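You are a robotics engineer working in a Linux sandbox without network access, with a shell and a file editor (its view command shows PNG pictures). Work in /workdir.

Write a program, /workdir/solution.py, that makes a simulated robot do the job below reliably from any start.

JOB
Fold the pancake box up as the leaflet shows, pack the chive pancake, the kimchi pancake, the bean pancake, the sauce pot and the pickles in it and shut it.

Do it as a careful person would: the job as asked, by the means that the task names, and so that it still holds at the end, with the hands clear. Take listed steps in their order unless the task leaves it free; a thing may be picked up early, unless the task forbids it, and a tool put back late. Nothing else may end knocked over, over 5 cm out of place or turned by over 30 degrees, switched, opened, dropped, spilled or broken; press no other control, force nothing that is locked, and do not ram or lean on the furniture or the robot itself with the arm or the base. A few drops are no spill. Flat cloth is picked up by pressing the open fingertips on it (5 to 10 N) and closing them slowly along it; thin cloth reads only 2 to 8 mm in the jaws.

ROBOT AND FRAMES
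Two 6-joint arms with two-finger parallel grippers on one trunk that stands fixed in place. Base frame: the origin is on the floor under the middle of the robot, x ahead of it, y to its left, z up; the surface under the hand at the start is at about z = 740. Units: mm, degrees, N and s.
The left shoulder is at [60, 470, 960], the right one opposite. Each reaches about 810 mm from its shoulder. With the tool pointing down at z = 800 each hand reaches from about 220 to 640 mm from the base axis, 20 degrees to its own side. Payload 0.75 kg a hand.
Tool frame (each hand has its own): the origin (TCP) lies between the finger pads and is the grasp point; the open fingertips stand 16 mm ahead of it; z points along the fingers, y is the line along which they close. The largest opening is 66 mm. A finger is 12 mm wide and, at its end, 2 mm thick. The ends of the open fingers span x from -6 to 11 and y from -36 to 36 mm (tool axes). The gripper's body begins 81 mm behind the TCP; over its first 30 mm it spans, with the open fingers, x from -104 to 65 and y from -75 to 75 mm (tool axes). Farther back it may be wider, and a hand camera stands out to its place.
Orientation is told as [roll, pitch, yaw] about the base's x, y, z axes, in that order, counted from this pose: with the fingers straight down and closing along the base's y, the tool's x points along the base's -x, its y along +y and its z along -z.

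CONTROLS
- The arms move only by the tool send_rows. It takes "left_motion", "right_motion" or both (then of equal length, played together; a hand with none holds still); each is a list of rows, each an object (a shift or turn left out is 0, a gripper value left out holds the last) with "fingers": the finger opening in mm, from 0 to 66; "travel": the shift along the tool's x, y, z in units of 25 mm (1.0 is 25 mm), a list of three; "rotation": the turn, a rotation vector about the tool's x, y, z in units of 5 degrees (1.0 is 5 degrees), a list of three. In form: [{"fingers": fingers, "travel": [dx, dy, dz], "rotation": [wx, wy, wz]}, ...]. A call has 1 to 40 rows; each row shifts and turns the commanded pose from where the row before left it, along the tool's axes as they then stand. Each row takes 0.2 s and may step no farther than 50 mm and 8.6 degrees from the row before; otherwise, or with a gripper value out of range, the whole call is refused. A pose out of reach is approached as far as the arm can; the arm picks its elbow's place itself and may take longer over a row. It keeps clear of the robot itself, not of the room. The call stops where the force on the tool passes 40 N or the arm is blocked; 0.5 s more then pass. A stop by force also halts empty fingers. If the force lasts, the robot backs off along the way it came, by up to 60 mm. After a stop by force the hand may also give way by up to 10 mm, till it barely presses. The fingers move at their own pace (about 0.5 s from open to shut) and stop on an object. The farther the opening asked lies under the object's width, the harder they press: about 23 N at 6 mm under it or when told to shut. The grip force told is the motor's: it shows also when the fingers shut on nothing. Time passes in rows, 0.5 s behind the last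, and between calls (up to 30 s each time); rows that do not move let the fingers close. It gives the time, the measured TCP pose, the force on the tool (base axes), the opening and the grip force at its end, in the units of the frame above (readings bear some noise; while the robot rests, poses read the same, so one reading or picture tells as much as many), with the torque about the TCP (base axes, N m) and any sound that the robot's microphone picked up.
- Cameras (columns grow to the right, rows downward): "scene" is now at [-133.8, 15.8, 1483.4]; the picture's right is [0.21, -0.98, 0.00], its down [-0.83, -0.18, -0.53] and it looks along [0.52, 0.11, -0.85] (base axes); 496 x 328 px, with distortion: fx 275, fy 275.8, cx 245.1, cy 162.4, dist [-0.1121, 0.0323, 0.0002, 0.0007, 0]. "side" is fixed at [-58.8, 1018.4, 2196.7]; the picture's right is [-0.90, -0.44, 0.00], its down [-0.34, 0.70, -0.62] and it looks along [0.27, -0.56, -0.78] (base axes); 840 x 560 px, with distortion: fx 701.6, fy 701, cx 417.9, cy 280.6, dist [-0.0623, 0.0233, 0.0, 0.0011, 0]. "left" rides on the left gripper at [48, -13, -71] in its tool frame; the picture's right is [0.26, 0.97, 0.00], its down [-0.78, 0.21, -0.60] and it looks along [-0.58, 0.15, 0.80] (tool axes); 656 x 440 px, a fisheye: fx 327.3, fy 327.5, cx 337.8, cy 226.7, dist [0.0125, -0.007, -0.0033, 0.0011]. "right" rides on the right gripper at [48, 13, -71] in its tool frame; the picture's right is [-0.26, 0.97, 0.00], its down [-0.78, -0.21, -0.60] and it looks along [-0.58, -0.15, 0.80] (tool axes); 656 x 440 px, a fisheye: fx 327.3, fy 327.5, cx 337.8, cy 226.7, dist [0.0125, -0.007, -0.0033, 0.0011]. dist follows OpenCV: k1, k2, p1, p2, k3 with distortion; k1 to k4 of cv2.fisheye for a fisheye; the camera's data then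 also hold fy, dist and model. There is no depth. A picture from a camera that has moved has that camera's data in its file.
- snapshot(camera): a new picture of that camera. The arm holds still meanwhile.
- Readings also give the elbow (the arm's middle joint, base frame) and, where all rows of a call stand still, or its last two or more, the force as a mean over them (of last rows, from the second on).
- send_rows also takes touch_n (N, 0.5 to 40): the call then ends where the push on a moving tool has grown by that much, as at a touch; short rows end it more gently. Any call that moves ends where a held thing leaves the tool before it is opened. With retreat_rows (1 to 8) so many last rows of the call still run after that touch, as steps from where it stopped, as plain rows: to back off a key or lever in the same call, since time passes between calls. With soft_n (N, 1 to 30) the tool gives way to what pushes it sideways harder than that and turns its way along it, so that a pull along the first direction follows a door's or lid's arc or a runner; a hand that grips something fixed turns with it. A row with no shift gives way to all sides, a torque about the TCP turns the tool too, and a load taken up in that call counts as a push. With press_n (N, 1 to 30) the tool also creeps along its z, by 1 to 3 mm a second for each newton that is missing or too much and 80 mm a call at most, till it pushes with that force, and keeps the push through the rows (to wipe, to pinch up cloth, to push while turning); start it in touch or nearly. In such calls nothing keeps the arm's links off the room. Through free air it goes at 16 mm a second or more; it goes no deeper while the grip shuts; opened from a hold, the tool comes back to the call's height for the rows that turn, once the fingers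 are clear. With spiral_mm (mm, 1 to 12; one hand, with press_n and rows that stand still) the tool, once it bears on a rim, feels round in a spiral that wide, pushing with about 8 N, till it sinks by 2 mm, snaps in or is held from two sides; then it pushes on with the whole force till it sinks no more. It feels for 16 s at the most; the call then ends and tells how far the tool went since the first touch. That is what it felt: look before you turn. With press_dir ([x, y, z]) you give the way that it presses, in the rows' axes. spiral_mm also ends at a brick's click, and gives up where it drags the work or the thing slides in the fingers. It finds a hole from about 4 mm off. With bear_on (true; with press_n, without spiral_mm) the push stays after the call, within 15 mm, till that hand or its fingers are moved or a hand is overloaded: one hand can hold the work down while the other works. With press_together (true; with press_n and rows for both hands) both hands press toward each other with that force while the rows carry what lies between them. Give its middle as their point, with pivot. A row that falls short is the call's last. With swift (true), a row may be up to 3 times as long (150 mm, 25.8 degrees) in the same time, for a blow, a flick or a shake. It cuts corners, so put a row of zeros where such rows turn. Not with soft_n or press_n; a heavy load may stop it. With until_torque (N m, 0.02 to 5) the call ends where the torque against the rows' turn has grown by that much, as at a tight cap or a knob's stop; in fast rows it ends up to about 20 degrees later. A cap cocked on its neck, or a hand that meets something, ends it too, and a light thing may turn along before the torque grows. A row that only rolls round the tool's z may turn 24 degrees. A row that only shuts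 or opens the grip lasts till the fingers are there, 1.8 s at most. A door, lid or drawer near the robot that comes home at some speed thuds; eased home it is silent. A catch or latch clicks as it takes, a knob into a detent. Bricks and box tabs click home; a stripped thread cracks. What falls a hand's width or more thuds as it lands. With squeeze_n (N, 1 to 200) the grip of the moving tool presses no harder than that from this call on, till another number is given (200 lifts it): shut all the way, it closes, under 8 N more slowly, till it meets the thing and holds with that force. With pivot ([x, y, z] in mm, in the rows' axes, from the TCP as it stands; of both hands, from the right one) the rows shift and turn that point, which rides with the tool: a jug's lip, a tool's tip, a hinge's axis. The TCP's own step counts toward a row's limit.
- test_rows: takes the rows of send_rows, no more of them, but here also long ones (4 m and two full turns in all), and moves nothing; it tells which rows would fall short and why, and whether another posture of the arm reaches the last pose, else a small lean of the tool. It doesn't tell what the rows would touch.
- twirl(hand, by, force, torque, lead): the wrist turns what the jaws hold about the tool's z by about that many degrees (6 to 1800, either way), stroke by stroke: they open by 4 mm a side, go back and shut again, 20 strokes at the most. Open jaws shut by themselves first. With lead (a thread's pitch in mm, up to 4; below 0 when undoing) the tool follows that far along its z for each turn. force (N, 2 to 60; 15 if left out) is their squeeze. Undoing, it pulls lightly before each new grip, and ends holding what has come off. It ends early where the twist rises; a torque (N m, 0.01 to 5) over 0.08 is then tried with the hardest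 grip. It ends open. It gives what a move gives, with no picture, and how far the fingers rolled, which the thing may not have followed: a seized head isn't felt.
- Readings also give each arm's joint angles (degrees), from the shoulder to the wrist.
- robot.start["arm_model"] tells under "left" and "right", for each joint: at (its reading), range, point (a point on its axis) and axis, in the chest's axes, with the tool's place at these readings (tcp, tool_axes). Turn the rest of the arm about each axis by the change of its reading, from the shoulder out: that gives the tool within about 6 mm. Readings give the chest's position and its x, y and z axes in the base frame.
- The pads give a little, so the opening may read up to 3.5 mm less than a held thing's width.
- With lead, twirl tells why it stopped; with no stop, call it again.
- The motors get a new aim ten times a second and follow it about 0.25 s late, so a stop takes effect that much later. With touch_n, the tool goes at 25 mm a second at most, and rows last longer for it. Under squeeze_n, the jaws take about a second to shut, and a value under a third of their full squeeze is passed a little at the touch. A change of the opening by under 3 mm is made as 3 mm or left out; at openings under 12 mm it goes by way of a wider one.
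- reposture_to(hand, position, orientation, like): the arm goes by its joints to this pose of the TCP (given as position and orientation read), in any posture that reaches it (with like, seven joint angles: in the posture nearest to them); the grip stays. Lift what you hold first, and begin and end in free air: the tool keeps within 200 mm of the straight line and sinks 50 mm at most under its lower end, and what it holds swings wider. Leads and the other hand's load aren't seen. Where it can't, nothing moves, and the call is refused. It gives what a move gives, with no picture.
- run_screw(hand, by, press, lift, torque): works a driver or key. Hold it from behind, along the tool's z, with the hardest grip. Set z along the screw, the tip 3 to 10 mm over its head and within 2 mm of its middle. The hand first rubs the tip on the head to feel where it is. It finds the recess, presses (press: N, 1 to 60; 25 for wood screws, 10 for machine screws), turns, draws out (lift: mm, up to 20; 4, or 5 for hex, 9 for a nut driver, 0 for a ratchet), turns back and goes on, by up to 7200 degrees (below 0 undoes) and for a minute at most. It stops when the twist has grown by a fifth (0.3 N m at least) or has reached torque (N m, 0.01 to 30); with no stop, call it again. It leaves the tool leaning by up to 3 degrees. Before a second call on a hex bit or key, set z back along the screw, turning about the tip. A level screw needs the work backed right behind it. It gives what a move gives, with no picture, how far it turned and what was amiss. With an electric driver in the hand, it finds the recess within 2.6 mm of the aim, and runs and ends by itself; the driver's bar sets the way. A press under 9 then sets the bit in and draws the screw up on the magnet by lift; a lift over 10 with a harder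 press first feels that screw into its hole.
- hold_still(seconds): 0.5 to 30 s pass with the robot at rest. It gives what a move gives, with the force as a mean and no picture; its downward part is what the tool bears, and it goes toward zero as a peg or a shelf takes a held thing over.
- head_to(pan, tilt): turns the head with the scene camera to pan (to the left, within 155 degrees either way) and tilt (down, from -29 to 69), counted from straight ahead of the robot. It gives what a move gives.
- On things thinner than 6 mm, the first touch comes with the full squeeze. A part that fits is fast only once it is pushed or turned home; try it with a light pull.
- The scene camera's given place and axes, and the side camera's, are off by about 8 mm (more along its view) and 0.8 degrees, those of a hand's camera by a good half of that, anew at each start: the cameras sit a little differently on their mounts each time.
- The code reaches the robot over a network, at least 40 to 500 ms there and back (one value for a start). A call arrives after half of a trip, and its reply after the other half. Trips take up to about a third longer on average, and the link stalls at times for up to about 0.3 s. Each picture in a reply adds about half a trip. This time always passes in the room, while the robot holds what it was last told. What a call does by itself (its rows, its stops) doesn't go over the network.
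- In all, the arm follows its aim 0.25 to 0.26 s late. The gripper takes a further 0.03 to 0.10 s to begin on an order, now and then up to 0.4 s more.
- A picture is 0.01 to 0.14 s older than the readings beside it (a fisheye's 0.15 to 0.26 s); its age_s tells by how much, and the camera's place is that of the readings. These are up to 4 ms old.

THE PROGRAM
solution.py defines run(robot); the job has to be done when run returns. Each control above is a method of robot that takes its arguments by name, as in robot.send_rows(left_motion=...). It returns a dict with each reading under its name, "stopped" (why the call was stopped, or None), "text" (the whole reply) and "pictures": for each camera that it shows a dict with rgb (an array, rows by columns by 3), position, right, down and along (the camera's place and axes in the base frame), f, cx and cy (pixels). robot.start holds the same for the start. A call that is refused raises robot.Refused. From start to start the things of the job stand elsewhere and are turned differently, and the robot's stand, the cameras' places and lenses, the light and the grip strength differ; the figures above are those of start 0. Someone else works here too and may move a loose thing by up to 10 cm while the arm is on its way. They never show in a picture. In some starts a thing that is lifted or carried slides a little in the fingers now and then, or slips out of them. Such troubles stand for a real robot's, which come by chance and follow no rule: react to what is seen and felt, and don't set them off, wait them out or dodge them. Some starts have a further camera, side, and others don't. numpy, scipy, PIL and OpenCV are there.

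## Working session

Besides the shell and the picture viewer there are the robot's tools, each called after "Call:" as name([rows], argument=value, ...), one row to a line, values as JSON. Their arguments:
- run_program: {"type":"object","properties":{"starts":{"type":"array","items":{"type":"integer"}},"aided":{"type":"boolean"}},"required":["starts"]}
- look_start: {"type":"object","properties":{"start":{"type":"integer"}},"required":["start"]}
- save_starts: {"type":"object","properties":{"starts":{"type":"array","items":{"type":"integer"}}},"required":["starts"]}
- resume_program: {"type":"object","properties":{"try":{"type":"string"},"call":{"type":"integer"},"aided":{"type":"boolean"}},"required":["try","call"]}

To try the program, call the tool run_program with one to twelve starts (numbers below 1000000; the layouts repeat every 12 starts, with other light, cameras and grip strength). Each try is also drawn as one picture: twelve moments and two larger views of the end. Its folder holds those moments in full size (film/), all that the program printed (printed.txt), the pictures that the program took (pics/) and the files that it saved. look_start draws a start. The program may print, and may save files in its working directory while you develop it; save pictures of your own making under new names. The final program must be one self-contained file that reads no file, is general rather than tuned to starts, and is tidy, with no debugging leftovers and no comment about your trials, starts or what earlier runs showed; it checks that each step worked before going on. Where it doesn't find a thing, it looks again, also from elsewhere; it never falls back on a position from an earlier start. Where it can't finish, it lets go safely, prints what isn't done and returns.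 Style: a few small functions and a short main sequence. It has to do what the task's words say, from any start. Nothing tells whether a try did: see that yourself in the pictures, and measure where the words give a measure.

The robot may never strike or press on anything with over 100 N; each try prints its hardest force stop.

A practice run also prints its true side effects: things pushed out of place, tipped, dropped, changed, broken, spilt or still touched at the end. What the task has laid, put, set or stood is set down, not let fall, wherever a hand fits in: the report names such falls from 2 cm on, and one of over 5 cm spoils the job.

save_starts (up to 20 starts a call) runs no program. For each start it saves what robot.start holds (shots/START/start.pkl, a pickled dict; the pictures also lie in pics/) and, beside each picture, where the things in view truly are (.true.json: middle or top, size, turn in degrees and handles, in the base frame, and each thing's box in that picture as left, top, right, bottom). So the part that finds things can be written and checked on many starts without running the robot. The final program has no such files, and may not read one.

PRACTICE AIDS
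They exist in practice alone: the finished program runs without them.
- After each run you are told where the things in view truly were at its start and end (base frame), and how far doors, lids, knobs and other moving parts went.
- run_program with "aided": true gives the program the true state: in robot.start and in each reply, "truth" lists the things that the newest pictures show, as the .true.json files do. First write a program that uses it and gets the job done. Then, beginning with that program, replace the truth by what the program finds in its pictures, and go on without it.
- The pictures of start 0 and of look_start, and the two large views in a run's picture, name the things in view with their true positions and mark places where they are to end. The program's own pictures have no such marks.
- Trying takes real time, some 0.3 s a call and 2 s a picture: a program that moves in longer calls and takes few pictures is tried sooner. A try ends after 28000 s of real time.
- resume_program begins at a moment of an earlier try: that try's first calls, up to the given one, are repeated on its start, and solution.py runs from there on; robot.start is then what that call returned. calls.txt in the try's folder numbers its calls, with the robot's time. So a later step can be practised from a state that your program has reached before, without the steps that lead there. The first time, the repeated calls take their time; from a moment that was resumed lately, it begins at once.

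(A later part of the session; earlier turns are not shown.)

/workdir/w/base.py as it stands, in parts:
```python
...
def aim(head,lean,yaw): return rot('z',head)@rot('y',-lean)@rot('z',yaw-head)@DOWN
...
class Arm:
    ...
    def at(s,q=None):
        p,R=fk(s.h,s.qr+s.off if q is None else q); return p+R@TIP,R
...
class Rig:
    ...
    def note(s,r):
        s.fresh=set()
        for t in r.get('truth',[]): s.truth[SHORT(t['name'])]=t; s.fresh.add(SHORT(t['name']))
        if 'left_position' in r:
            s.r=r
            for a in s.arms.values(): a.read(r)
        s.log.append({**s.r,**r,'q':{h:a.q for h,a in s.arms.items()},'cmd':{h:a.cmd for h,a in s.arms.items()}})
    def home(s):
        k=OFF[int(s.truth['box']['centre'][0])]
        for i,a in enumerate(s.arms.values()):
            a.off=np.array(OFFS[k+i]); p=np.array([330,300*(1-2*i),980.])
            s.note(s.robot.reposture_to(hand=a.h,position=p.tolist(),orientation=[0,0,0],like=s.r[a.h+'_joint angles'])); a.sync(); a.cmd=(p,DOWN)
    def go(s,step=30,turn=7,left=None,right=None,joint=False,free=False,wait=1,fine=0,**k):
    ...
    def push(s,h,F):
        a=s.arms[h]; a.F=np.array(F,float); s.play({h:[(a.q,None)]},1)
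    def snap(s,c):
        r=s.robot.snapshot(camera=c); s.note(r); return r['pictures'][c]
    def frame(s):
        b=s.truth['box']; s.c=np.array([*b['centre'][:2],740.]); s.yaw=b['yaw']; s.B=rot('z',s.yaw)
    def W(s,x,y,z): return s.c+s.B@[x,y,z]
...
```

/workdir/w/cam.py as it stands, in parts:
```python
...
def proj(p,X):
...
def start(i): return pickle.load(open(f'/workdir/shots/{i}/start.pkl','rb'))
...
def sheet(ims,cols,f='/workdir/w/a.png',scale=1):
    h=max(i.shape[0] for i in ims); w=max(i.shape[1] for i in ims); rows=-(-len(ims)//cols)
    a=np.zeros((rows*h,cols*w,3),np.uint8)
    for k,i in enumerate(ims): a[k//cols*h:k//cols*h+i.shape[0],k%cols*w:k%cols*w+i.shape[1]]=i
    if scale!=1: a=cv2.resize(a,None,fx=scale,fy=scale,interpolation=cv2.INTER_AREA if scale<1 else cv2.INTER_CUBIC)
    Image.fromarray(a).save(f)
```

Call:
run_program(starts=[7], aided=true)

```text
start 7: the program ran to its end; ended at 117 s after 71 calls; force stops 0; side effects: jeon box is still touched; picture: runs/012_start7/film.png
truly, at the start (base frame, mm): pancake box middle [477.0, -37.0, 741.0], turned 20.0 degrees; chive pancake middle [349.0, 373.0, 748.0], turned -29.0 degrees; pancake box inside top [476.0, -35.0, 743.0], turned 20.0 degrees; kimchi pancake middle [580.0, 500.0, 748.0], turned -153.0 degrees; bean pancake middle [636.0, 223.0, 748.0], turned -170.0 degrees; sauce pot middle [712.0, -292.0, 752.0], turned 151.0 degrees; pickles middle [528.0, -303.0, 752.0], turned 162.0 degrees; pancake box lid flap middle [356.0, 289.0, 741.0], turned to 0.0 degrees (shut 90.0, open 0.0); pancake box lid middle [395.0, 185.0, 741.0], turned to 0.0 degrees (shut 90.0, open 0.0); pancake box right lid wing middle [502.0, 228.0, 741.0], turned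 to 0.0 degrees (shut 90.0, open 0.0); pancake box left lid wing middle [285.0, 148.0, 741.0], turned to 0.0 degrees (shut 90.0, open 0.0); pancake box back wall middle [435.0, 77.0, 741.0], turned to -0.0 degrees (shut 90.0, open 0.0); pancake box left side middle [359.0, -80.0, 741.0], turned to 0.0 degrees (shut 90.0, open 0.0); pancake box right back ear middle [553.0, 120.0, 741.0], turned to 0.0 degrees (shut 90.0, open 0.0); pancake box left back ear middle [317.0, 32.0, 741.0], turned to 0.0 degrees (shut 90.0, open 0.0); pancake box left front ear middle [401.0, -195.0, 741.0], turned to -0.0 degrees (shut 90.0, open 0.0)
truly, at the end (base frame, mm): pancake box middle [480.0, -35.0, 741.0], turned 19.0 degrees; chive pancake middle [349.0, 373.0, 748.0], turned -29.0 degrees; pancake box inside top [479.0, -34.0, 743.0], turned 19.0 degrees; kimchi pancake middle [580.0, 500.0, 748.0], turned -153.0 degrees; bean pancake middle [636.0, 223.0, 748.0], turned -170.0 degrees; sauce pot middle [712.0, -292.0, 752.0], turned 151.0 degrees; pickles middle [528.0, -303.0, 752.0], turned 162.0 degrees; pancake box left back ear middle [322.0, 37.0, 742.0], turned to -0.0 degrees (shut 90.0, open 0.0); pancake box left side middle [361.0, -77.0, 742.0], turned to 0.6 degrees (shut 90.0, open 0.0); pancake box front wall middle [519.0, -149.0, 742.0], turned to 0.0 degrees (shut 90.0, open 0.0); pancake box wall top middle [528.0, -175.0, 742.0], turned to -0.0 degrees (shut 90.0, open 0.0); pancake box right side middle [598.0, 6.0, 742.0], turned to 0.0 degrees (shut 90.0, open 0.0); pancake box right front ear middle [638.0, -110.0, 742.0], turned to 0.0 degrees (shut 90.0, open 0.0); pancake box inner wall middle [537.0, -201.0, 742.0], turned to -0.0 degrees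 (shut 90.0, open 0.0); pancake box back wall middle [440.0, 79.0, 741.0], turned to 0.0 degrees (shut 90.0, open 0.0); pancake box left front ear middle [401.0, -192.0, 742.0], turned to -0.0 degrees (shut 90.0, open 0.0)
truly, parts that move: pancake box lid flap turns from 90 (shut) to 0 (open) degrees: 0 at the start, 0 to 0 on the way, 0 at the end; pancake box lid turns from 90 (shut) to 0 (open) degrees: 0 at the start, 0 to 0 on the way, 0 at the end; pancake box right lid wing turns from 90 (shut) to 0 (open) degrees: 0 at the start, 0 to 0 on the way, 0 at the end; pancake box left lid wing turns from 90 (shut) to 0 (open) degrees: 0 at the start, 0 to 0 on the way, 0 at the end; pancake box back wall turns from 90 (shut) to 0 (open) degrees: -0 at the start, -0 to -0 on the way, 0 at the end; pancake box left side turns from 90 (shut) to 0 (open) degrees: 0 at the start, 0 to 2.7 on the way, 0.6 at the end; pancake box right back ear turns from 90 (shut) to 0 (open) degrees: 0 at the start, 0 to 0 on the way, 0 at the end; pancake box left back ear turns from 90 (shut) to 0 (open) degrees: 0 at the start, 0 to 0 on the way, -0 at the end
[-2.3  0.  -3. ] [0.2, 0.0]
  10 [-147.7   71.5    3.1] [-1.6  0.  -3.5] [0.4, 0.0]
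  rel [-154.2   74.3    0.7] [  3.5 -13.7  -2.7] [0.4, 0.0]
L6 F3 down [-155.7   69.8    1.1] [-0.8  9.   8.3] [0.4, 0.0]
   2 [-151.8   68.2    1. ] [-3.  -2.7  1.3] [0.4, 0.0]
   6 [-147.7   68.7    1. ] [ -0.1 -12.3  -4.5] [0.4, 0.0]
  10 [-148.    71.3    2.1] [-2.6 -2.4 -4.5] [0.4, 0.0]
  rel [-157.2   73.3    1.7] [ 2.2 -9.5 -3.2] [0.4, 0.0]
L6 F5 down [-154.4   69.9    1.1] [-1.   2.3  9.3] [0.4, -0.0]
   2 [-146.9   70.4    1.5] [-3.  -3.7 -1.4] [1.5, -0.0]
   6 [-146.9   70.4    1.5] [-2.8 -7.  -3.6] [1.5, -0.0]
  10 [-146.6   71.1    1.5] [-2.7 -4.5 -4.3] [1.5, -0.0]
  rel [-160.9   72.7    1.7] [-0.4 -9.8 -3.6] [1.4, -0.0]
L12 F1.5 down [-155.5   73.1    1.5] [0.1 4.6 8.8] [1.4, -0.0]
   2 [-145.9   68.4    1.4] [-0.5 -8.5 -2.3] [1.3, -0.0]
   6 [-146.    69.1    1.4] [  1.1 -11.7  -3.1] [1.3, -0.0]
  10 [-146.3   71.1    2.4] [-0.3 -9.9 -4.9] [1.4, -0.0]
  rel [-159.9   74.1    1.9] [ 0.  -7.2 -3.8] [1.4, -0.0]
L12 F3 down [-154.8   69.4    1.8] [0.4 1.  7.2] [1.4, -0.0]
   2 [-145.4   69.5    1.4] [-3.1  0.2 -1.6] [1.3, -0.0]
   6 [-145.5   70.     1.4] [-1.6 -7.  -3. ] [1.2, -0.0]
  10 [-145.4   71.7    1.9] [-2.  -1.8 -4.7] [1.4, -0.0]
  rel [-156.6   73.     1.5] [  1.1 -12.2  -3. ] [1.4, -0.0]
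L12 F5 down [-156.3   69.1    1.3] [-0.5  4.3  8.9] [1.4, -0.0]
   2 [-145.1   68.9    2.4] [-4.7  5.  -2.6] [2.7, -0.0]
   6 [-144.9   69.8    1.5] [ -2.8 -14.4  -3.6] [1.9, -0.0]
  10 [-144.5   69.4    2.5] [ -3.  -10.7  -5.2] [2.6, -0.0]
  rel [-159.3   72.5    2. ] [ 1.  -5.9 -2.6] [1.2, -0.0]
L20 F1.5 down [-156.3   71.     2.5] [-0.1  4.5  7.2] [1.2, -0.0]
   2 [-144.8   71.3    1.4] [-0.6  2.1 -0.4] [1.1, -0.0]
   6 [-145.    72.5    1.4] [-0.9 -0.3 -1.9] [1.1, -0.0]
  10 [-144.8   73.4    2.4] [ 0.1  2.4 -3.6] [1.1, -0.0]
  rel [-159.1   71.5    3.2] [ 0.4 -9.4 -3.2] [1.1, -0.0]
L20 F3 down [-157.    70.9    1.4] [-0.9  6.5  8.1] [1.1, -0.0]
   2 [-144.4   68.9    1.9] [-1.8 -9.7 -0.4] [0.9, -0.0]
   6 [-144.4   68.9    1.9] [  0.  -10.2  -2.6] [0.9, -0.0]
  10 [-144.8   71.2    1.9] [-0.8 -6.3 -5.7] [0.9, -0.0]
  rel [-158.2   71.9    2. ] [  1.7 -11.7  -3.1] [0.9, -0.0]
L20 F5 down [-156.3   70.1    2. ] [-0.8 10.9  8.4] [0.9, -0.0]
   2 [-142.8   69.4    2.1] [-4.4 -3.5 -1.5] [0.5, -0.0]
   6 [-143.8   69.4    2.1] [-2.7 -6.8 -3.7] [0.6, -0.0]
  10 [-143.6   71.3    2.1] [-2.5 -6.3 -4.7] [0.6, -0.0]
  rel [-155.2   72.3    2.6] [ 1.4 -8.5 -2.8] [0.6, -0.0]
```

```bash
cd /workdir/w; cat > e7.py <<'E'
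def main(g):
    g.frame(); g.home(); W=g.W; Y=g.yaw; g.c+=[-.6,.3,0]; B=g.B
    RH=aim(40,25,40); N=('Lside',); A=g.L
    def fing(x,z,L,o=66):
        R=aim(Y,L,Y-90); return (W(-x,70,z)+R[:,1]*o/2*np.sign(R[:,1]@B@[1,0,0]),R,o)
    def pol(a,r,L=12,t=1.5):
        c,s=np.cos(np.radians(a)),np.sin(np.radians(a)); return fing(101.5+r*c+t*s,1.5+r*s-t*c,L)
    def say(tag):
        t,R=A.at(); p=(t-R[:,1]*A.opening/2*np.sign(R[:,1]@B@[1,0,0])-g.c)@B
        print(tag,p,A.force@B,[g.truth[n]['now'] for n in N if n in g.fresh],((g.truth['box']['centre']-g.c)@B)[0].round())
    g.go(right=[(W(30,-50,60),RH,66)],left=[fing(155,60,10)],joint=True,free=True)
    for x,z in((155,20),(130,80),(155,30),(175,90),(155,40)): g.go(right=[(W(185-x,-50,z),RH,66)],left=[fing(x,z,10)],free=True)
    print(A.x.T.round(2).tolist())
    g.go(right=[(W(30,-50,15),RH)],step=10,free=True); g.go(right=[(W(30,-50,5),RH)],step=5); g.push('right',[0,0,-15]); g.say('hold','right')
    g.snap('left'); g.snap('right')
    for L,F in ((6,2),(12,2),(12,4)):
        g.go(left=[fing(155,20,L),fing(155,8,L)],step=10,free=True)
        A.F=B@[0,0,-3]; g.go(left=[fing(155,0,L)],step=3); say(f'L{L} F{F} down')
        A.F=B@[F,0,-3]; g.go(left=[fing(150,0,L)],step=3)
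        A.F=B@[F,0,0]; g.go(left=[fing(150,-3,L),fing(150,6,L)],step=1); say('   6')
        g.go(left=[fing(149,12,L)],step=2); say('  12')
        g.go(left=[fing(147,18,L)],step=2); say('  18')
        if F==4: break
        A.F[:]=0; g.go(left=[fing(160,18,L)],step=5,wait=3); say('  rel')
    a0=20
    for th in (45,70,90,120,150,175):
        A.F=B@[1,0,0]
        g.go(left=[pol(a,38) for a in np.arange(a0,th+1,5)],step=5); say(f'th{th}')
        A.F[:]=0; g.go(left=[pol(a,38) for a in np.arange(th,14,-10)]+[pol(15,38)],step=10,wait=2); say('   rel'); a0=15
    g.note(g.robot.hold_still(seconds=20)); say('wait'); g.snap('right')
E
cat base.py e7.py > ../solution.py
```

```text
(no output)
```

Call:
run_program(starts=[7], aided=true)

```text
start 7: the program ran to its end; ended at 124 s after 47 calls; force stops 0; side effects: jeon box is still touched; picture: runs/013_start7/film.png
truly, at the start (base frame, mm): pancake box middle [477.0, -37.0, 741.0], turned 20.0 degrees; chive pancake middle [349.0, 373.0, 748.0], turned -29.0 degrees; pancake box inside top [476.0, -35.0, 743.0], turned 20.0 degrees; kimchi pancake middle [580.0, 500.0, 748.0], turned -153.0 degrees; bean pancake middle [636.0, 223.0, 748.0], turned -170.0 degrees; sauce pot middle [712.0, -292.0, 752.0], turned 151.0 degrees; pickles middle [528.0, -303.0, 752.0], turned 162.0 degrees; pancake box lid flap middle [356.0, 289.0, 741.0], turned to 0.0 degrees (shut 90.0, open 0.0); pancake box lid middle [395.0, 185.0, 741.0], turned to 0.0 degrees (shut 90.0, open 0.0); pancake box right lid wing middle [502.0, 228.0, 741.0], turned to 0.0 degrees (shut 90.0, open 0.0); pancake box left lid wing middle [285.0, 148.0, 741.0], turned to 0.0 degrees (shut 90.0, open 0.0); pancake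 box back wall middle [435.0, 77.0, 741.0], turned to -0.0 degrees (shut 90.0, open 0.0); pancake box left side middle [359.0, -80.0, 741.0], turned to 0.0 degrees (shut 90.0, open 0.0); pancake box right back ear middle [553.0, 120.0, 741.0], turned to 0.0 degrees (shut 90.0, open 0.0); pancake box left back ear middle [317.0, 32.0, 741.0], turned to 0.0 degrees (shut 90.0, open 0.0); pancake box left front ear middle [401.0, -195.0, 741.0], turned to -0.0 degrees (shut 90.0, open 0.0)
truly, at the end (base frame, mm): pancake box middle [479.0, -36.0, 741.0], turned 20.0 degrees; chive pancake middle [349.0, 373.0, 748.0], turned -29.0 degrees; pancake box inside top [478.0, -34.0, 743.0], turned 20.0 degrees; kimchi pancake middle [580.0, 500.0, 748.0], turned -153.0 degrees; bean pancake middle [636.0, 223.0, 748.0], turned -170.0 degrees; sauce pot middle [712.0, -292.0, 752.0], turned 151.0 degrees; pickles middle [528.0, -303.0, 752.0], turned 162.0 degrees; pancake box left back ear middle [320.0, 34.0, 742.0], turned to -0.0 degrees (shut 90.0, open 0.0); pancake box left side middle [361.0, -79.0, 742.0], turned to 0.4 degrees (shut 90.0, open 0.0); pancake box front wall middle [520.0, -149.0, 742.0], turned to 0.0 degrees (shut 90.0, open 0.0); pancake box wall top middle [530.0, -175.0, 742.0], turned to -0.0 degrees (shut 90.0, open 0.0); pancake box right side middle [597.0, 7.0, 742.0], turned to 0.0 degrees (shut 90.0, open 0.0); pancake box right front ear middle [639.0, -108.0, 742.0], turned to 0.0 degrees (shut 90.0, open 0.0); pancake box inner wall middle [539.0, -200.0, 742.0], turned to -0.0 degrees (shut 90.0, open 0.0); pancake box back wall middle [438.0, 77.0, 741.0], turned to 0.0 degrees (shut 90.0, open 0.0); pancake box left front ear middle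 [403.0, -194.0, 742.0], turned to -0.0 degrees (shut 90.0, open 0.0)
truly, parts that move: pancake box lid flap turns from 90 (shut) to 0 (open) degrees: 0 at the start, 0 to 0 on the way, 0 at the end; pancake box lid turns from 90 (shut) to 0 (open) degrees: 0 at the start, 0 to 0 on the way, 0 at the end; pancake box right lid wing turns from 90 (shut) to 0 (open) degrees: 0 at the start, 0 to 0 on the way, 0 at the end; pancake box left lid wing turns from 90 (shut) to 0 (open) degrees: 0 at the start, 0 to 0 on the way, 0 at the end; pancake box back wall turns from 90 (shut) to 0 (open) degrees: -0 at the start, -0 to -0 on the way, 0 at the end; pancake box left side turns from 90 (shut) to 0 (open) degrees: 0 at the start, 0 to 7.2 on the way, 0.4 at the end; pancake box right back ear turns from 90 (shut) to 0 (open) degrees: 0 at the start, 0 to 0 on the way, 0 at the end; pancake box left back ear turns from 90 (shut) to 0 (open) degrees: 0 at the start, 0 to 0 on the way, -0 at the end
[[0.02, 0.66, 0.32, 0.15, -0.02, 0.08], [0.0, 0.03, -0.01, 0.0, 0.0, 0.0], [0.0, -0.12, -0.17, -0.52, -0.48, 0.0]]
19 hold r to 30,-50,5 at 30.3,-50.7,5.3 F -2,1,23 box 0,-0,1,0,0
L6 F2 down [-155.4   70.2    1.2] [0.  0.1 9.2] [0.0] 1.0
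   6 [-142.1   67.9    7.3] [ 1.2 -9.4 -4.5] [1.3] 1.0
  12 [-142.3   70.2   11.3] [ 0.1 -2.8 -4.5] [1.3] 1.0
  18 [-140.7   69.    17.1] [ 1.2 -6.2 -4. ] [1.3] 1.0
  rel [-158.8   70.3   17.2] [  1.5 -12.   -3.3] [1.3] 1.0
L12 F2 down [-154.8   72.4    1.4] [-0.4  9.3 10.9] [1.3] 1.0
   6 [-146.2   70.7    1.5] [ 0.  -7.8 -6.2] [1.7] 2.0
  12 [-141.1   71.1   10.2] [ 0.5 -1.9 -4.3] [1.0] 2.0
  18 [-140.2   71.1   16. ] [ 0.4 -1.8 -4.3] [1.0] 2.0
  rel [-158.7   69.5   16.8] [-0.3 -7.6 -3.7] [1.0] 2.0
L12 F4 down [-155.3   71.7    0.9] [ 0.4 13.3 11.2] [1.0] 2.0
   6 [-145.    70.5    3. ] [-1.4 -5.8 -6.3] [3.3] 3.0
  12 [-144.9   70.3    6.9] [-0.7 -9.3 -8. ] [7.2] 3.0
  18 [-130.4   71.5   16.6] [-0.1 -1.5 -4. ] [0.4] 3.0
th45 [-125.9   70.3   25.2] [-0.3 -1.6 -5.2] [0.4] 3.0
   rel [-136.5   68.9   11. ] [ 0.6 -1.8  2.4] [0.4] 3.0
th70 [-113.5   70.    35. ] [ 0.8 -4.5 -3.5] [0.4] 3.0
   rel [-135.6   70.6    9.1] [-0.1 -3.2  1.7] [0.4] 3.0
th90 [-100.1   70.8   35.5] [-1.7  7.4  1. ] [0.4] 3.0
   rel [-136.3   69.4   11. ] [ 0.3 -2.3  2.7] [0.4] 3.0
th120 [-79.8  71.3  35.2] [-2.1 10.   2.2] [0.4] 3.0
   rel [-136.7   70.8    8.1] [-0.5  3.2  2.7] [0.4] 3.0
th150 [-65.6  71.7  22.4] [-3.2 11.   1.3] [0.4] 3.0
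   rel [-137.3   69.9   11.5] [-0.5 -1.6  1.6] [0.4] 3.0
th175 [-59.3  71.1   6.4] [-2.9  9.9  2.2] [0.4] 3.0
   rel [-136.    69.4   10. ] [ 0.  -1.9  2.6] [0.4] 3.0
wait [-136.    69.4   10. ] [ 0.6 -1.7  1.3] [0.4] 3.0
```

```bash
cd /workdir/w
cat > e8.py <<'E'
def main(g):
    g.frame(); g.home(); W=g.W; Y=g.yaw; g.c+=[-.6,.3,0]; B=g.B
    RH=aim(40,25,40); N=('Lside',); A=g.L
    def fing(x,z,L,y=70): return (W(-x,y,z),aim(Y,L,Y-90),0)
    def pol(a,r,L=20,t=2):
        c,s=np.cos(np.radians(a)),np.sin(np.radians(a)); return fing(101.5+r*c+t*s,1.5+r*s-t*c,L)
    def say(tag):
        p=(A.at()[0]-g.c)@B
        print(tag,p,(A.force@B).round(),[g.truth[n]['now'] for n in N if n in g.fresh],((g.truth['box']['centre']-g.c)@B).round(),g.truth['box']['tilt'])
    g.go(right=[(W(30,-50,60),RH,66)],left=[fing(155,60,0)],joint=True,free=True)
    for x,z in((155,20),(130,80),(155,30),(175,90),(155,40)): g.go(right=[(W(155-x,-50,z),RH,66)],left=[fing(x,z,0)],free=True)
    g.go(right=[(W(-20,-60,15),RH)],step=10,free=True); g.go(right=[(W(-20,-60,5),RH)],step=5); g.push('right',[0,0,-22]); g.say('hold','right')
    g.snap('left'); g.snap('right')
    L=0;F=8
    g.go(left=[fing(157,20,L),fing(157,8,L)],step=10,free=True)
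    A.F=B@[0,0,-3]; g.go(left=[fing(157,0,L)],step=3); say(f'L{L} F{F} down')
    A.F=B@[F,0,-1]; g.go(left=[fing(150,0,L)],step=3); say('in')
    for y,L in((45,0),(75,0),(45,5),(75,10),(45,20),(70,25)):
        g.go(left=[fing(148,0,L,y)],step=3,turn=2); say(f'  y{y} L{L}')
    a0=15
    for th in (45,70,90,120,150,175):
        if th==45:
            A.F=B@[F,0,4]; g.go(left=[pol(a,46,25) for a in(5,10,15,20)],step=3); say('20'); g.go(left=[pol(a,46,25) for a in(25,30,35)],step=3); say('35'); a0=35
        A.F=B@[1,0,0]
        g.go(left=[pol(a,38) for a in np.arange(a0,th+1,5)],step=5); say(f'th{th}')
        A.F[:]=0; g.go(left=[pol(a,38) for a in np.arange(th,14,-10)]+[pol(15,38)],step=10,wait=2); say('   rel'); a0=15
    g.note(g.robot.hold_still(seconds=20)); say('wait'); g.snap('right')
E
cat base.py e8.py > ../solution.py
```

```text
(no output)
```

Call:
run_program(starts=[7], aided=true)

```text
start 7: the program ran to its end; ended at 113 s after 38 calls; force stops 0; side effects: jeon box is still touched; picture: runs/014_start7/film.png
truly, at the start (base frame, mm): pancake box middle [477.0, -37.0, 741.0], turned 20.0 degrees; chive pancake middle [349.0, 373.0, 748.0], turned -29.0 degrees; pancake box inside top [476.0, -35.0, 743.0], turned 20.0 degrees; kimchi pancake middle [580.0, 500.0, 748.0], turned -153.0 degrees; bean pancake middle [636.0, 223.0, 748.0], turned -170.0 degrees; sauce pot middle [712.0, -292.0, 752.0], turned 151.0 degrees; pickles middle [528.0, -303.0, 752.0], turned 162.0 degrees; pancake box lid flap middle [356.0, 289.0, 741.0], turned to 0.0 degrees (shut 90.0, open 0.0); pancake box lid middle [395.0, 185.0, 741.0], turned to 0.0 degrees (shut 90.0, open 0.0); pancake box right lid wing middle [502.0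, 228.0, 741.0], turned to 0.0 degrees (shut 90.0, open 0.0); pancake box left lid wing middle [285.0, 148.0, 741.0], turned to 0.0 degrees (shut 90.0, open 0.0); pancake box back wall middle [435.0, 77.0, 741.0], turned to -0.0 degrees (shut 90.0, open 0.0); pancake box left side middle [359.0, -80.0, 741.0], turned to 0.0 degrees (shut 90.0, open 0.0); pancake box right back ear middle [553.0, 120.0, 741.0], turned to 0.0 degrees (shut 90.0, open 0.0); pancake box left back ear middle [317.0, 32.0, 741.0], turned to 0.0 degrees (shut 90.0, open 0.0); pancake box left front ear middle [401.0, -195.0, 741.0], turned to -0.0 degrees (shut 90.0, open 0.0)
truly, at the end (base frame, mm): pancake box middle [482.0, -39.0, 741.0], turned 18.0 degrees; chive pancake middle [349.0, 373.0, 748.0], turned -29.0 degrees; pancake box inside top [482.0, -37.0, 743.0], turned 18.0 degrees; kimchi pancake middle [580.0, 500.0, 748.0], turned -153.0 degrees; bean pancake middle [636.0, 223.0, 748.0], turned -170.0 degrees; sauce pot middle [712.0, -292.0, 752.0], turned 151.0 degrees; pickles middle [528.0, -303.0, 752.0], turned 162.0 degrees; pancake box left back ear middle [325.0, 36.0, 742.0], turned to 0.1 degrees (shut 90.0, open 0.0); pancake box front wall middle [520.0, -153.0, 742.0], turned to 0.0 degrees (shut 90.0, open 0.0); pancake box left side middle [363.0, -79.0, 742.0], turned to 1.3 degrees (shut 90.0, open 0.0); pancake box wall top middle [529.0, -179.0, 742.0], turned to -0.0 degrees (shut 90.0, open 0.0); pancake box left front ear middle [402.0, -195.0, 742.0], turned to 0.0 degrees (shut 90.0, open 0.0); pancake box inner wall middle [538.0, -205.0, 742.0], turned to -0.0 degrees (shut 90.0, open 0.0); pancake box back wall middle [444.0, 76.0, 741.0], turned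 to 0.0 degrees (shut 90.0, open 0.0); pancake box right front ear middle [640.0, -115.0, 742.0], turned to 0.0 degrees (shut 90.0, open 0.0); pancake box right side middle [601.0, 1.0, 742.0], turned to 0.0 degrees (shut 90.0, open 0.0)
truly, parts that move: pancake box lid flap turns from 90 (shut) to 0 (open) degrees: 0 at the start, 0 to 0 on the way, 0 at the end; pancake box lid turns from 90 (shut) to 0 (open) degrees: 0 at the start, 0 to 0 on the way, 0 at the end; pancake box right lid wing turns from 90 (shut) to 0 (open) degrees: 0 at the start, 0 to 0 on the way, 0 at the end; pancake box left lid wing turns from 90 (shut) to 0 (open) degrees: 0 at the start, 0 to 0 on the way, 0 at the end; pancake box back wall turns from 90 (shut) to 0 (open) degrees: -0 at the start, -0 to -0 on the way, 0 at the end; pancake box left side turns from 90 (shut) to 0 (open) degrees: 0 at the start, 0 to 1.3 on the way, 1.3 at the end; pancake box right back ear turns from 90 (shut) to 0 (open) degrees: 0 at the start, 0 to 0 on the way, 0 at the end; pancake box left back ear turns from 90 (shut) to 0 (open) degrees: 0 at the start, 0 to 0.1 on the way, 0.1 at the end
19 hold r to -20,-60,5 at -20.7,-61.2,4.8 F 3,2,25 box 0,-0,1,0,0
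L0 F8 down [-155.1   71.4    1. ] [ 1. -1. 14.] [0.0] [ 0. -0.  1.] 0
in [-149.6   69.5    1. ] [-8. 16.  8.] [-0.0] [ 0. -0.  1.] 0
  y45 L0 [-148.6   53.     0.9] [-9. 26. 14.] [-0.0] [ 1. -2.  1.] 0
  y75 L0 [-147.2   73.     1.7] [ -5. -12.  -3.] [0.0] [ 2. -2.  1.] 0
  y45 L5 [-145.9   51.3    0.9] [-9. 22. 12.] [-0.0] [ 3. -3.  1.] 0
  y75 L10 [-143.    73.9    1.2] [ -5. -13.   0.] [0.1] [ 4. -3.  1.] 0
  y45 L20 [-143.2   51.5    1. ] [-7. 19. 10.] [0.1] [ 4. -4.  1.] 0
  y70 L25 [-142.2   70.7    1.5] [ -6. -13.   0.] [0.2] [ 4. -4.  1.] 0
20 [-112.3   70.2   25.1] [  0. -12.  -4.] [1.3] [ 4. -4.  1.] 0
35 [-108.1   72.    34.5] [-0. -9. -4.] [1.3] [ 4. -4.  1.] 0
th45 [-127.3   73.3   26.4] [-0. -3. -3.] [1.3] [ 4. -4.  1.] 0
   rel [-137.7   72.3   10.8] [-1. -1.  2.] [1.3] [ 4. -4.  1.] 0
th70 [-112.6   72.    36.6] [ 1. -8. -4.] [1.3] [ 4. -4.  1.] 0
   rel [-137.1   74.2    8.6] [-0.  4.  2.] [1.3] [ 4. -4.  1.] 0
th90 [-100.4   74.6   37.5] [-1. -0. -4.] [1.3] [ 4. -4.  1.] 0
   rel [-137.2   74.2    7.6] [-1.  2.  3.] [1.3] [ 4. -4.  1.] 0
th120 [-81.3  73.6  34. ] [-1. 11.  2.] [1.3] [ 4. -4.  1.] 0
   rel [-136.5   74.1    8.5] [ 1. -0.  2.] [1.3] [ 4. -4.  1.] 0
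th150 [-67.5  74.5  20.5] [-1.  9.  3.] [1.3] [ 4. -4.  1.] 0
   rel [-136.6   73.2    8.1] [-0.  1.  3.] [1.3] [ 4. -4.  1.] 0
th175 [-61.   75.5   5.4] [-2.  9.  2.] [1.3] [ 4. -4.  1.] 0
   rel [-136.4   72.8   10. ] [-0. -1.  2.] [1.3] [ 4. -4.  1.] 0
wait [-136.4   72.8   10. ] [ 0. -1.  3.] [1.3] [ 4. -4.  1.] 0
```

```bash
cd /workdir/w; cat > e9.py <<'E'
def main(g):
    g.frame(); g.home(); W=g.W; Y=g.yaw; g.c+=[-.6,.3,0]; B=g.B
    RH=aim(40,25,40); N=('Lside',); A=g.L
    def fing(x,z,L,y=70,o=66):
        R=aim(Y,L,Y-90); return (W(-x,y,z)+R[:,1]*o/2*np.sign(R[:,1]@B@[1,0,0]),R,o)
    def pol(a,r,L=20,t=1.5):
        c,s=np.cos(np.radians(a)),np.sin(np.radians(a)); return fing(101.5+r*c+t*s,1.5+r*s-t*c,L)
    def say(tag):
        t,R=A.at(); p=(t-R[:,1]*A.opening/2*np.sign(R[:,1]@B@[1,0,0])-g.c)@B
        print(tag,p,(A.force@B).round(),[g.truth[n]['now'] for n in N if n in g.fresh],((g.truth['box']['centre']-g.c)@B).round()[::2])
    g.go(right=[(W(30,-50,60),RH,66)],left=[fing(155,60,0)],joint=True,free=True)
    for x,z in((155,20),(130,80),(155,30),(175,90),(155,40)): g.go(right=[(W(155-x,-50,z),RH,66)],left=[fing(x,z,0)],free=True)
    g.go(right=[(W(-20,-60,15),RH)],step=10,free=True); g.go(right=[(W(-20,-60,5),RH)],step=5); g.push('right',[0,0,-22]); g.say('hold','right')
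    g.snap('left'); g.snap('right')
    def ratchet(L=12):
        A.F[:]=0; g.go(left=[fing(157,20,L),fing(157,8,L)],step=10,free=True)
        A.F=B@[0,0,-3]; g.go(left=[fing(157,0,L)],step=3)
        A.F=B@[6,0,-1]; g.go(left=[fing(149,0,L)],step=3); say('in')
        A.F=B@[6,0,1]; g.go(left=[fing(149,7,L)],step=2); say(' up')
        A.F=B@[0,0,-2]; g.go(left=[fing(149,0,L)],step=3);g.go(left=[fing(153,1,L)],step=3); say(' dn')
    def lift(F,L,to):
        for a in to:
            A.F=B@[F,0,min(.45*a,7)]; g.go(left=[pol(a,48,L)],step=3); say(f'  lift{a}')
        return g.truth['Lside']['now']>15
    ratchet(); A.F=B@[7,0,-1]
    for y,L in((45,12),(75,20),(45,30),(70,35)):
        g.go(left=[fing(147,0,L,y)],step=3,turn=2); say(f'  y{y} L{L}')
    if not lift(7,35,(10,20,30)):
        ratchet(); A.F=B@[14,0,-1]; g.go(left=[fing(147,0,18)],step=3)
        if not lift(14,18,(5,10,20,30)): return
    a0=30
    for th in (45,70,90,120,150,175):
        A.F=B@[1,0,0]
        g.go(left=[pol(a,38) for a in np.arange(a0,th+1,5)],step=5); say(f'th{th}')
        A.F[:]=0; g.go(left=[pol(a,38) for a in np.arange(th,14,-10)]+[pol(15,38)],step=10,wait=2); say('   rel'); a0=15
    g.note(g.robot.hold_still(seconds=20)); say('wait'); g.snap('right')
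E
cat base.py e9.py > ../solution.py
```

```text
(no output)
```

Call:
run_program(starts=[7], aided=true)

```text
start 7: the program ran to its end; ended at 112 s after 40 calls; force stops 0; side effects: jeon box is still touched; jeon box left side is still touched; picture: runs/015_start7/film.png
truly, at the start (base frame, mm): pancake box middle [477.0, -37.0, 741.0], turned 20.0 degrees; chive pancake middle [349.0, 373.0, 748.0], turned -29.0 degrees; pancake box inside top [476.0, -35.0, 743.0], turned 20.0 degrees; kimchi pancake middle [580.0, 500.0, 748.0], turned -153.0 degrees; bean pancake middle [636.0, 223.0, 748.0], turned -170.0 degrees; sauce pot middle [712.0, -292.0, 752.0], turned 151.0 degrees; pickles middle [528.0, -303.0, 752.0], turned 162.0 degrees; pancake box lid flap middle [356.0, 289.0, 741.0], turned to 0.0 degrees (shut 90.0, open 0.0); pancake box lid middle [395.0, 185.0, 741.0], turned to 0.0 degrees (shut 90.0, open 0.0); pancake box right lid wing middle [502.0, 228.0, 741.0], turned to 0.0 degrees (shut 90.0, open 0.0); pancake box left lid wing middle [285.0, 148.0, 741.0], turned to 0.0 degrees (shut 90.0, open 0.0); pancake box back wall middle [435.0, 77.0, 741.0], turned to -0.0 degrees (shut 90.0, open 0.0); pancake box left side middle [359.0, -80.0, 741.0], turned to 0.0 degrees (shut 90.0, open 0.0); pancake box right back ear middle [553.0, 120.0, 741.0], turned to 0.0 degrees (shut 90.0, open 0.0); pancake box left back ear middle [317.0, 32.0, 741.0], turned to 0.0 degrees (shut 90.0, open 0.0); pancake box left front ear middle [401.0, -195.0, 741.0], turned to -0.0 degrees (shut 90.0, open 0.0)
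truly, at the end (base frame, mm): pancake box middle [482.0, -36.0, 741.0], turned 18.0 degrees; chive pancake middle [349.0, 373.0, 748.0], turned -29.0 degrees; pancake box inside top [482.0, -35.0, 743.0], turned 18.0 degrees; kimchi pancake middle [580.0, 500.0, 748.0], turned -153.0 degrees; bean pancake middle [636.0, 223.0, 748.0], turned -170.0 degrees; sauce pot middle [712.0, -292.0, 752.0], turned 151.0 degrees; pickles middle [528.0, -303.0, 752.0], turned 162.0 degrees; pancake box left back ear middle [326.0, 40.0, 745.0], turned to 0.0 degrees (shut 90.0, open 0.0); pancake box front wall middle [519.0, -151.0, 742.0], turned to 0.1 degrees (shut 90.0, open 0.0); pancake box left side middle [363.0, -74.0, 745.0], turned to 9.3 degrees (shut 90.0, open 0.0); pancake box wall top middle [527.0, -177.0, 742.0], turned to -0.0 degrees (shut 90.0, open 0.0); pancake box left front ear middle [400.0, -191.0, 745.0], turned to 0.0 degrees (shut 90.0, open 0.0); pancake box inner wall middle [535.0, -203.0, 742.0], turned to -0.0 degrees (shut 90.0, open 0.0); pancake box back wall middle [445.0, 79.0, 741.0], turned to 0.0 degrees (shut 90.0, open 0.0); pancake box right front ear middle [639.0, -115.0, 742.0], turned to 0.1 degrees (shut 90.0, open 0.0); pancake box right side middle [602.0, 2.0, 742.0], turned to 0.0 degrees (shut 90.0, open 0.0)
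truly, parts that move: pancake box lid flap turns from 90 (shut) to 0 (open) degrees: 0 at the start, 0 to 0 on the way, 0 at the end; pancake box lid turns from 90 (shut) to 0 (open) degrees: 0 at the start, 0 to 0 on the way, 0 at the end; pancake box right lid wing turns from 90 (shut) to 0 (open) degrees: 0 at the start, 0 to 0 on the way, 0 at the end; pancake box left lid wing turns from 90 (shut) to 0 (open) degrees: 0 at the start, 0 to 0 on the way, 0 at the end; pancake box back wall turns from 90 (shut) to 0 (open) degrees: -0 at the start, -0.2 to -0 on the way, 0 at the end; pancake box left side turns from 90 (shut) to 0 (open) degrees: 0 at the start, 0 to 37 on the way, 9.3 at the end; pancake box right back ear turns from 90 (shut) to 0 (open) degrees: 0 at the start, 0 to 0 on the way, 0 at the end; pancake box left back ear turns from 90 (shut) to 0 (open) degrees: 0 at the start, 0 to 0 on the way, 0 at the end
19 hold r to -20,-60,5 at -21.6,-61.5,5.5 F -3,1,30 box 1,0,1,0,0
in [-150.5   69.7    1.1] [-6. 12.  7.] [0.0] [1. 1.]
 up [-147.6   69.4    3.5] [ -3. -11.  -7.] [2.6] [1. 1.]
 dn [-149.8   69.4    0.8] [  2. -13.   2.] [1.3] [1. 1.]
  y45 L12 [-146.    51.5    1.5] [-7. 19. 12.] [2.4] [1. 1.]
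  y75 L20 [-139.4   74.6    2. ] [ -3. -13.  -4.] [3.1] [6. 1.]
  y45 L30 [-139.1   53.1    2.2] [-5. 19. 10.] [4.6] [6. 1.]
  y70 L35 [-137.9   71.8    2.3] [ -4. -15.  -5.] [4.9] [6. 1.]
  lift10 [-136.7   72.     8.8] [ -4. -14. -10.] [12.7] [6. 2.]
  lift20 [-132.    71.8   21.2] [ -2. -12. -11.] [27.6] [6. 2.]
  lift30 [-128.6   71.6   28.7] [ -2. -14. -11.] [37.0] [6. 2.]
th45 [-127.9   73.4   25.5] [-1. -2. -5.] [13.9] [6. 1.]
   rel [-136.1   74.1   10.3] [ 1. -1.  4.] [7.4] [6. 1.]
th70 [-113.8   73.3   38.4] [ 1. -7. -3.] [10.5] [6. 1.]
   rel [-137.7   73.8   11.6] [-1. -0.  4.] [8.1] [6. 1.]
th90 [-100.6   72.7   41. ] [-1.  5. -2.] [10.5] [6. 1.]
   rel [-138.3   74.3   11.2] [0. 2. 4.] [7.6] [6. 1.]
th120 [-81.4  74.8  34.7] [-1.  6.  1.] [10.5] [6. 1.]
   rel [-137.    73.4   11.7] [0. 1. 3.] [8.8] [6. 1.]
th150 [-66.9  75.4  21.8] [-2. 10.  2.] [10.4] [6. 1.]
   rel [-137.1   72.4   12.1] [-0.  0.  4.] [9.1] [6. 1.]
th175 [-61.5  74.7   6.8] [-2.  6.  3.] [10.5] [6. 1.]
   rel [-137.3   73.5   12.1] [-1.  2.  5.] [9.3] [6. 1.]
wait [-137.3   73.5   12.1] [0. 2. 3.] [9.3] [6. 1.]
```

```bash
cd /workdir/w
python3 -c "
from cam import *
import os
ims=[]
for i in range(12):
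    p=start(i)['pictures']['scene']
    xs,ys=np.meshgrid(np.arange(900,50,-2.5),np.arange(700,-700,-2.5),indexing='ij')
    uv=proj(p,np.c_[xs.ravel(),ys.ravel(),np.full(xs.size,740)]).reshape(*xs.shape,2).astype('f4')
    a=cv2.remap(p['rgb'],uv[...,0],uv[...,1],cv2.INTER_CUBIC)
    a[int((900-200)/2.5),::3]=(0,255,0); a[::3,280]=(0,255,0)
    cv2.putText(a,str(i)+(' side' if 'side' in start(i)['pictures'] else ''),(5,20),0,.7,(0,255,255),2); ims.append(a)
sheet(ims,3,scale=.9)
"
```

```text
(no output)
```

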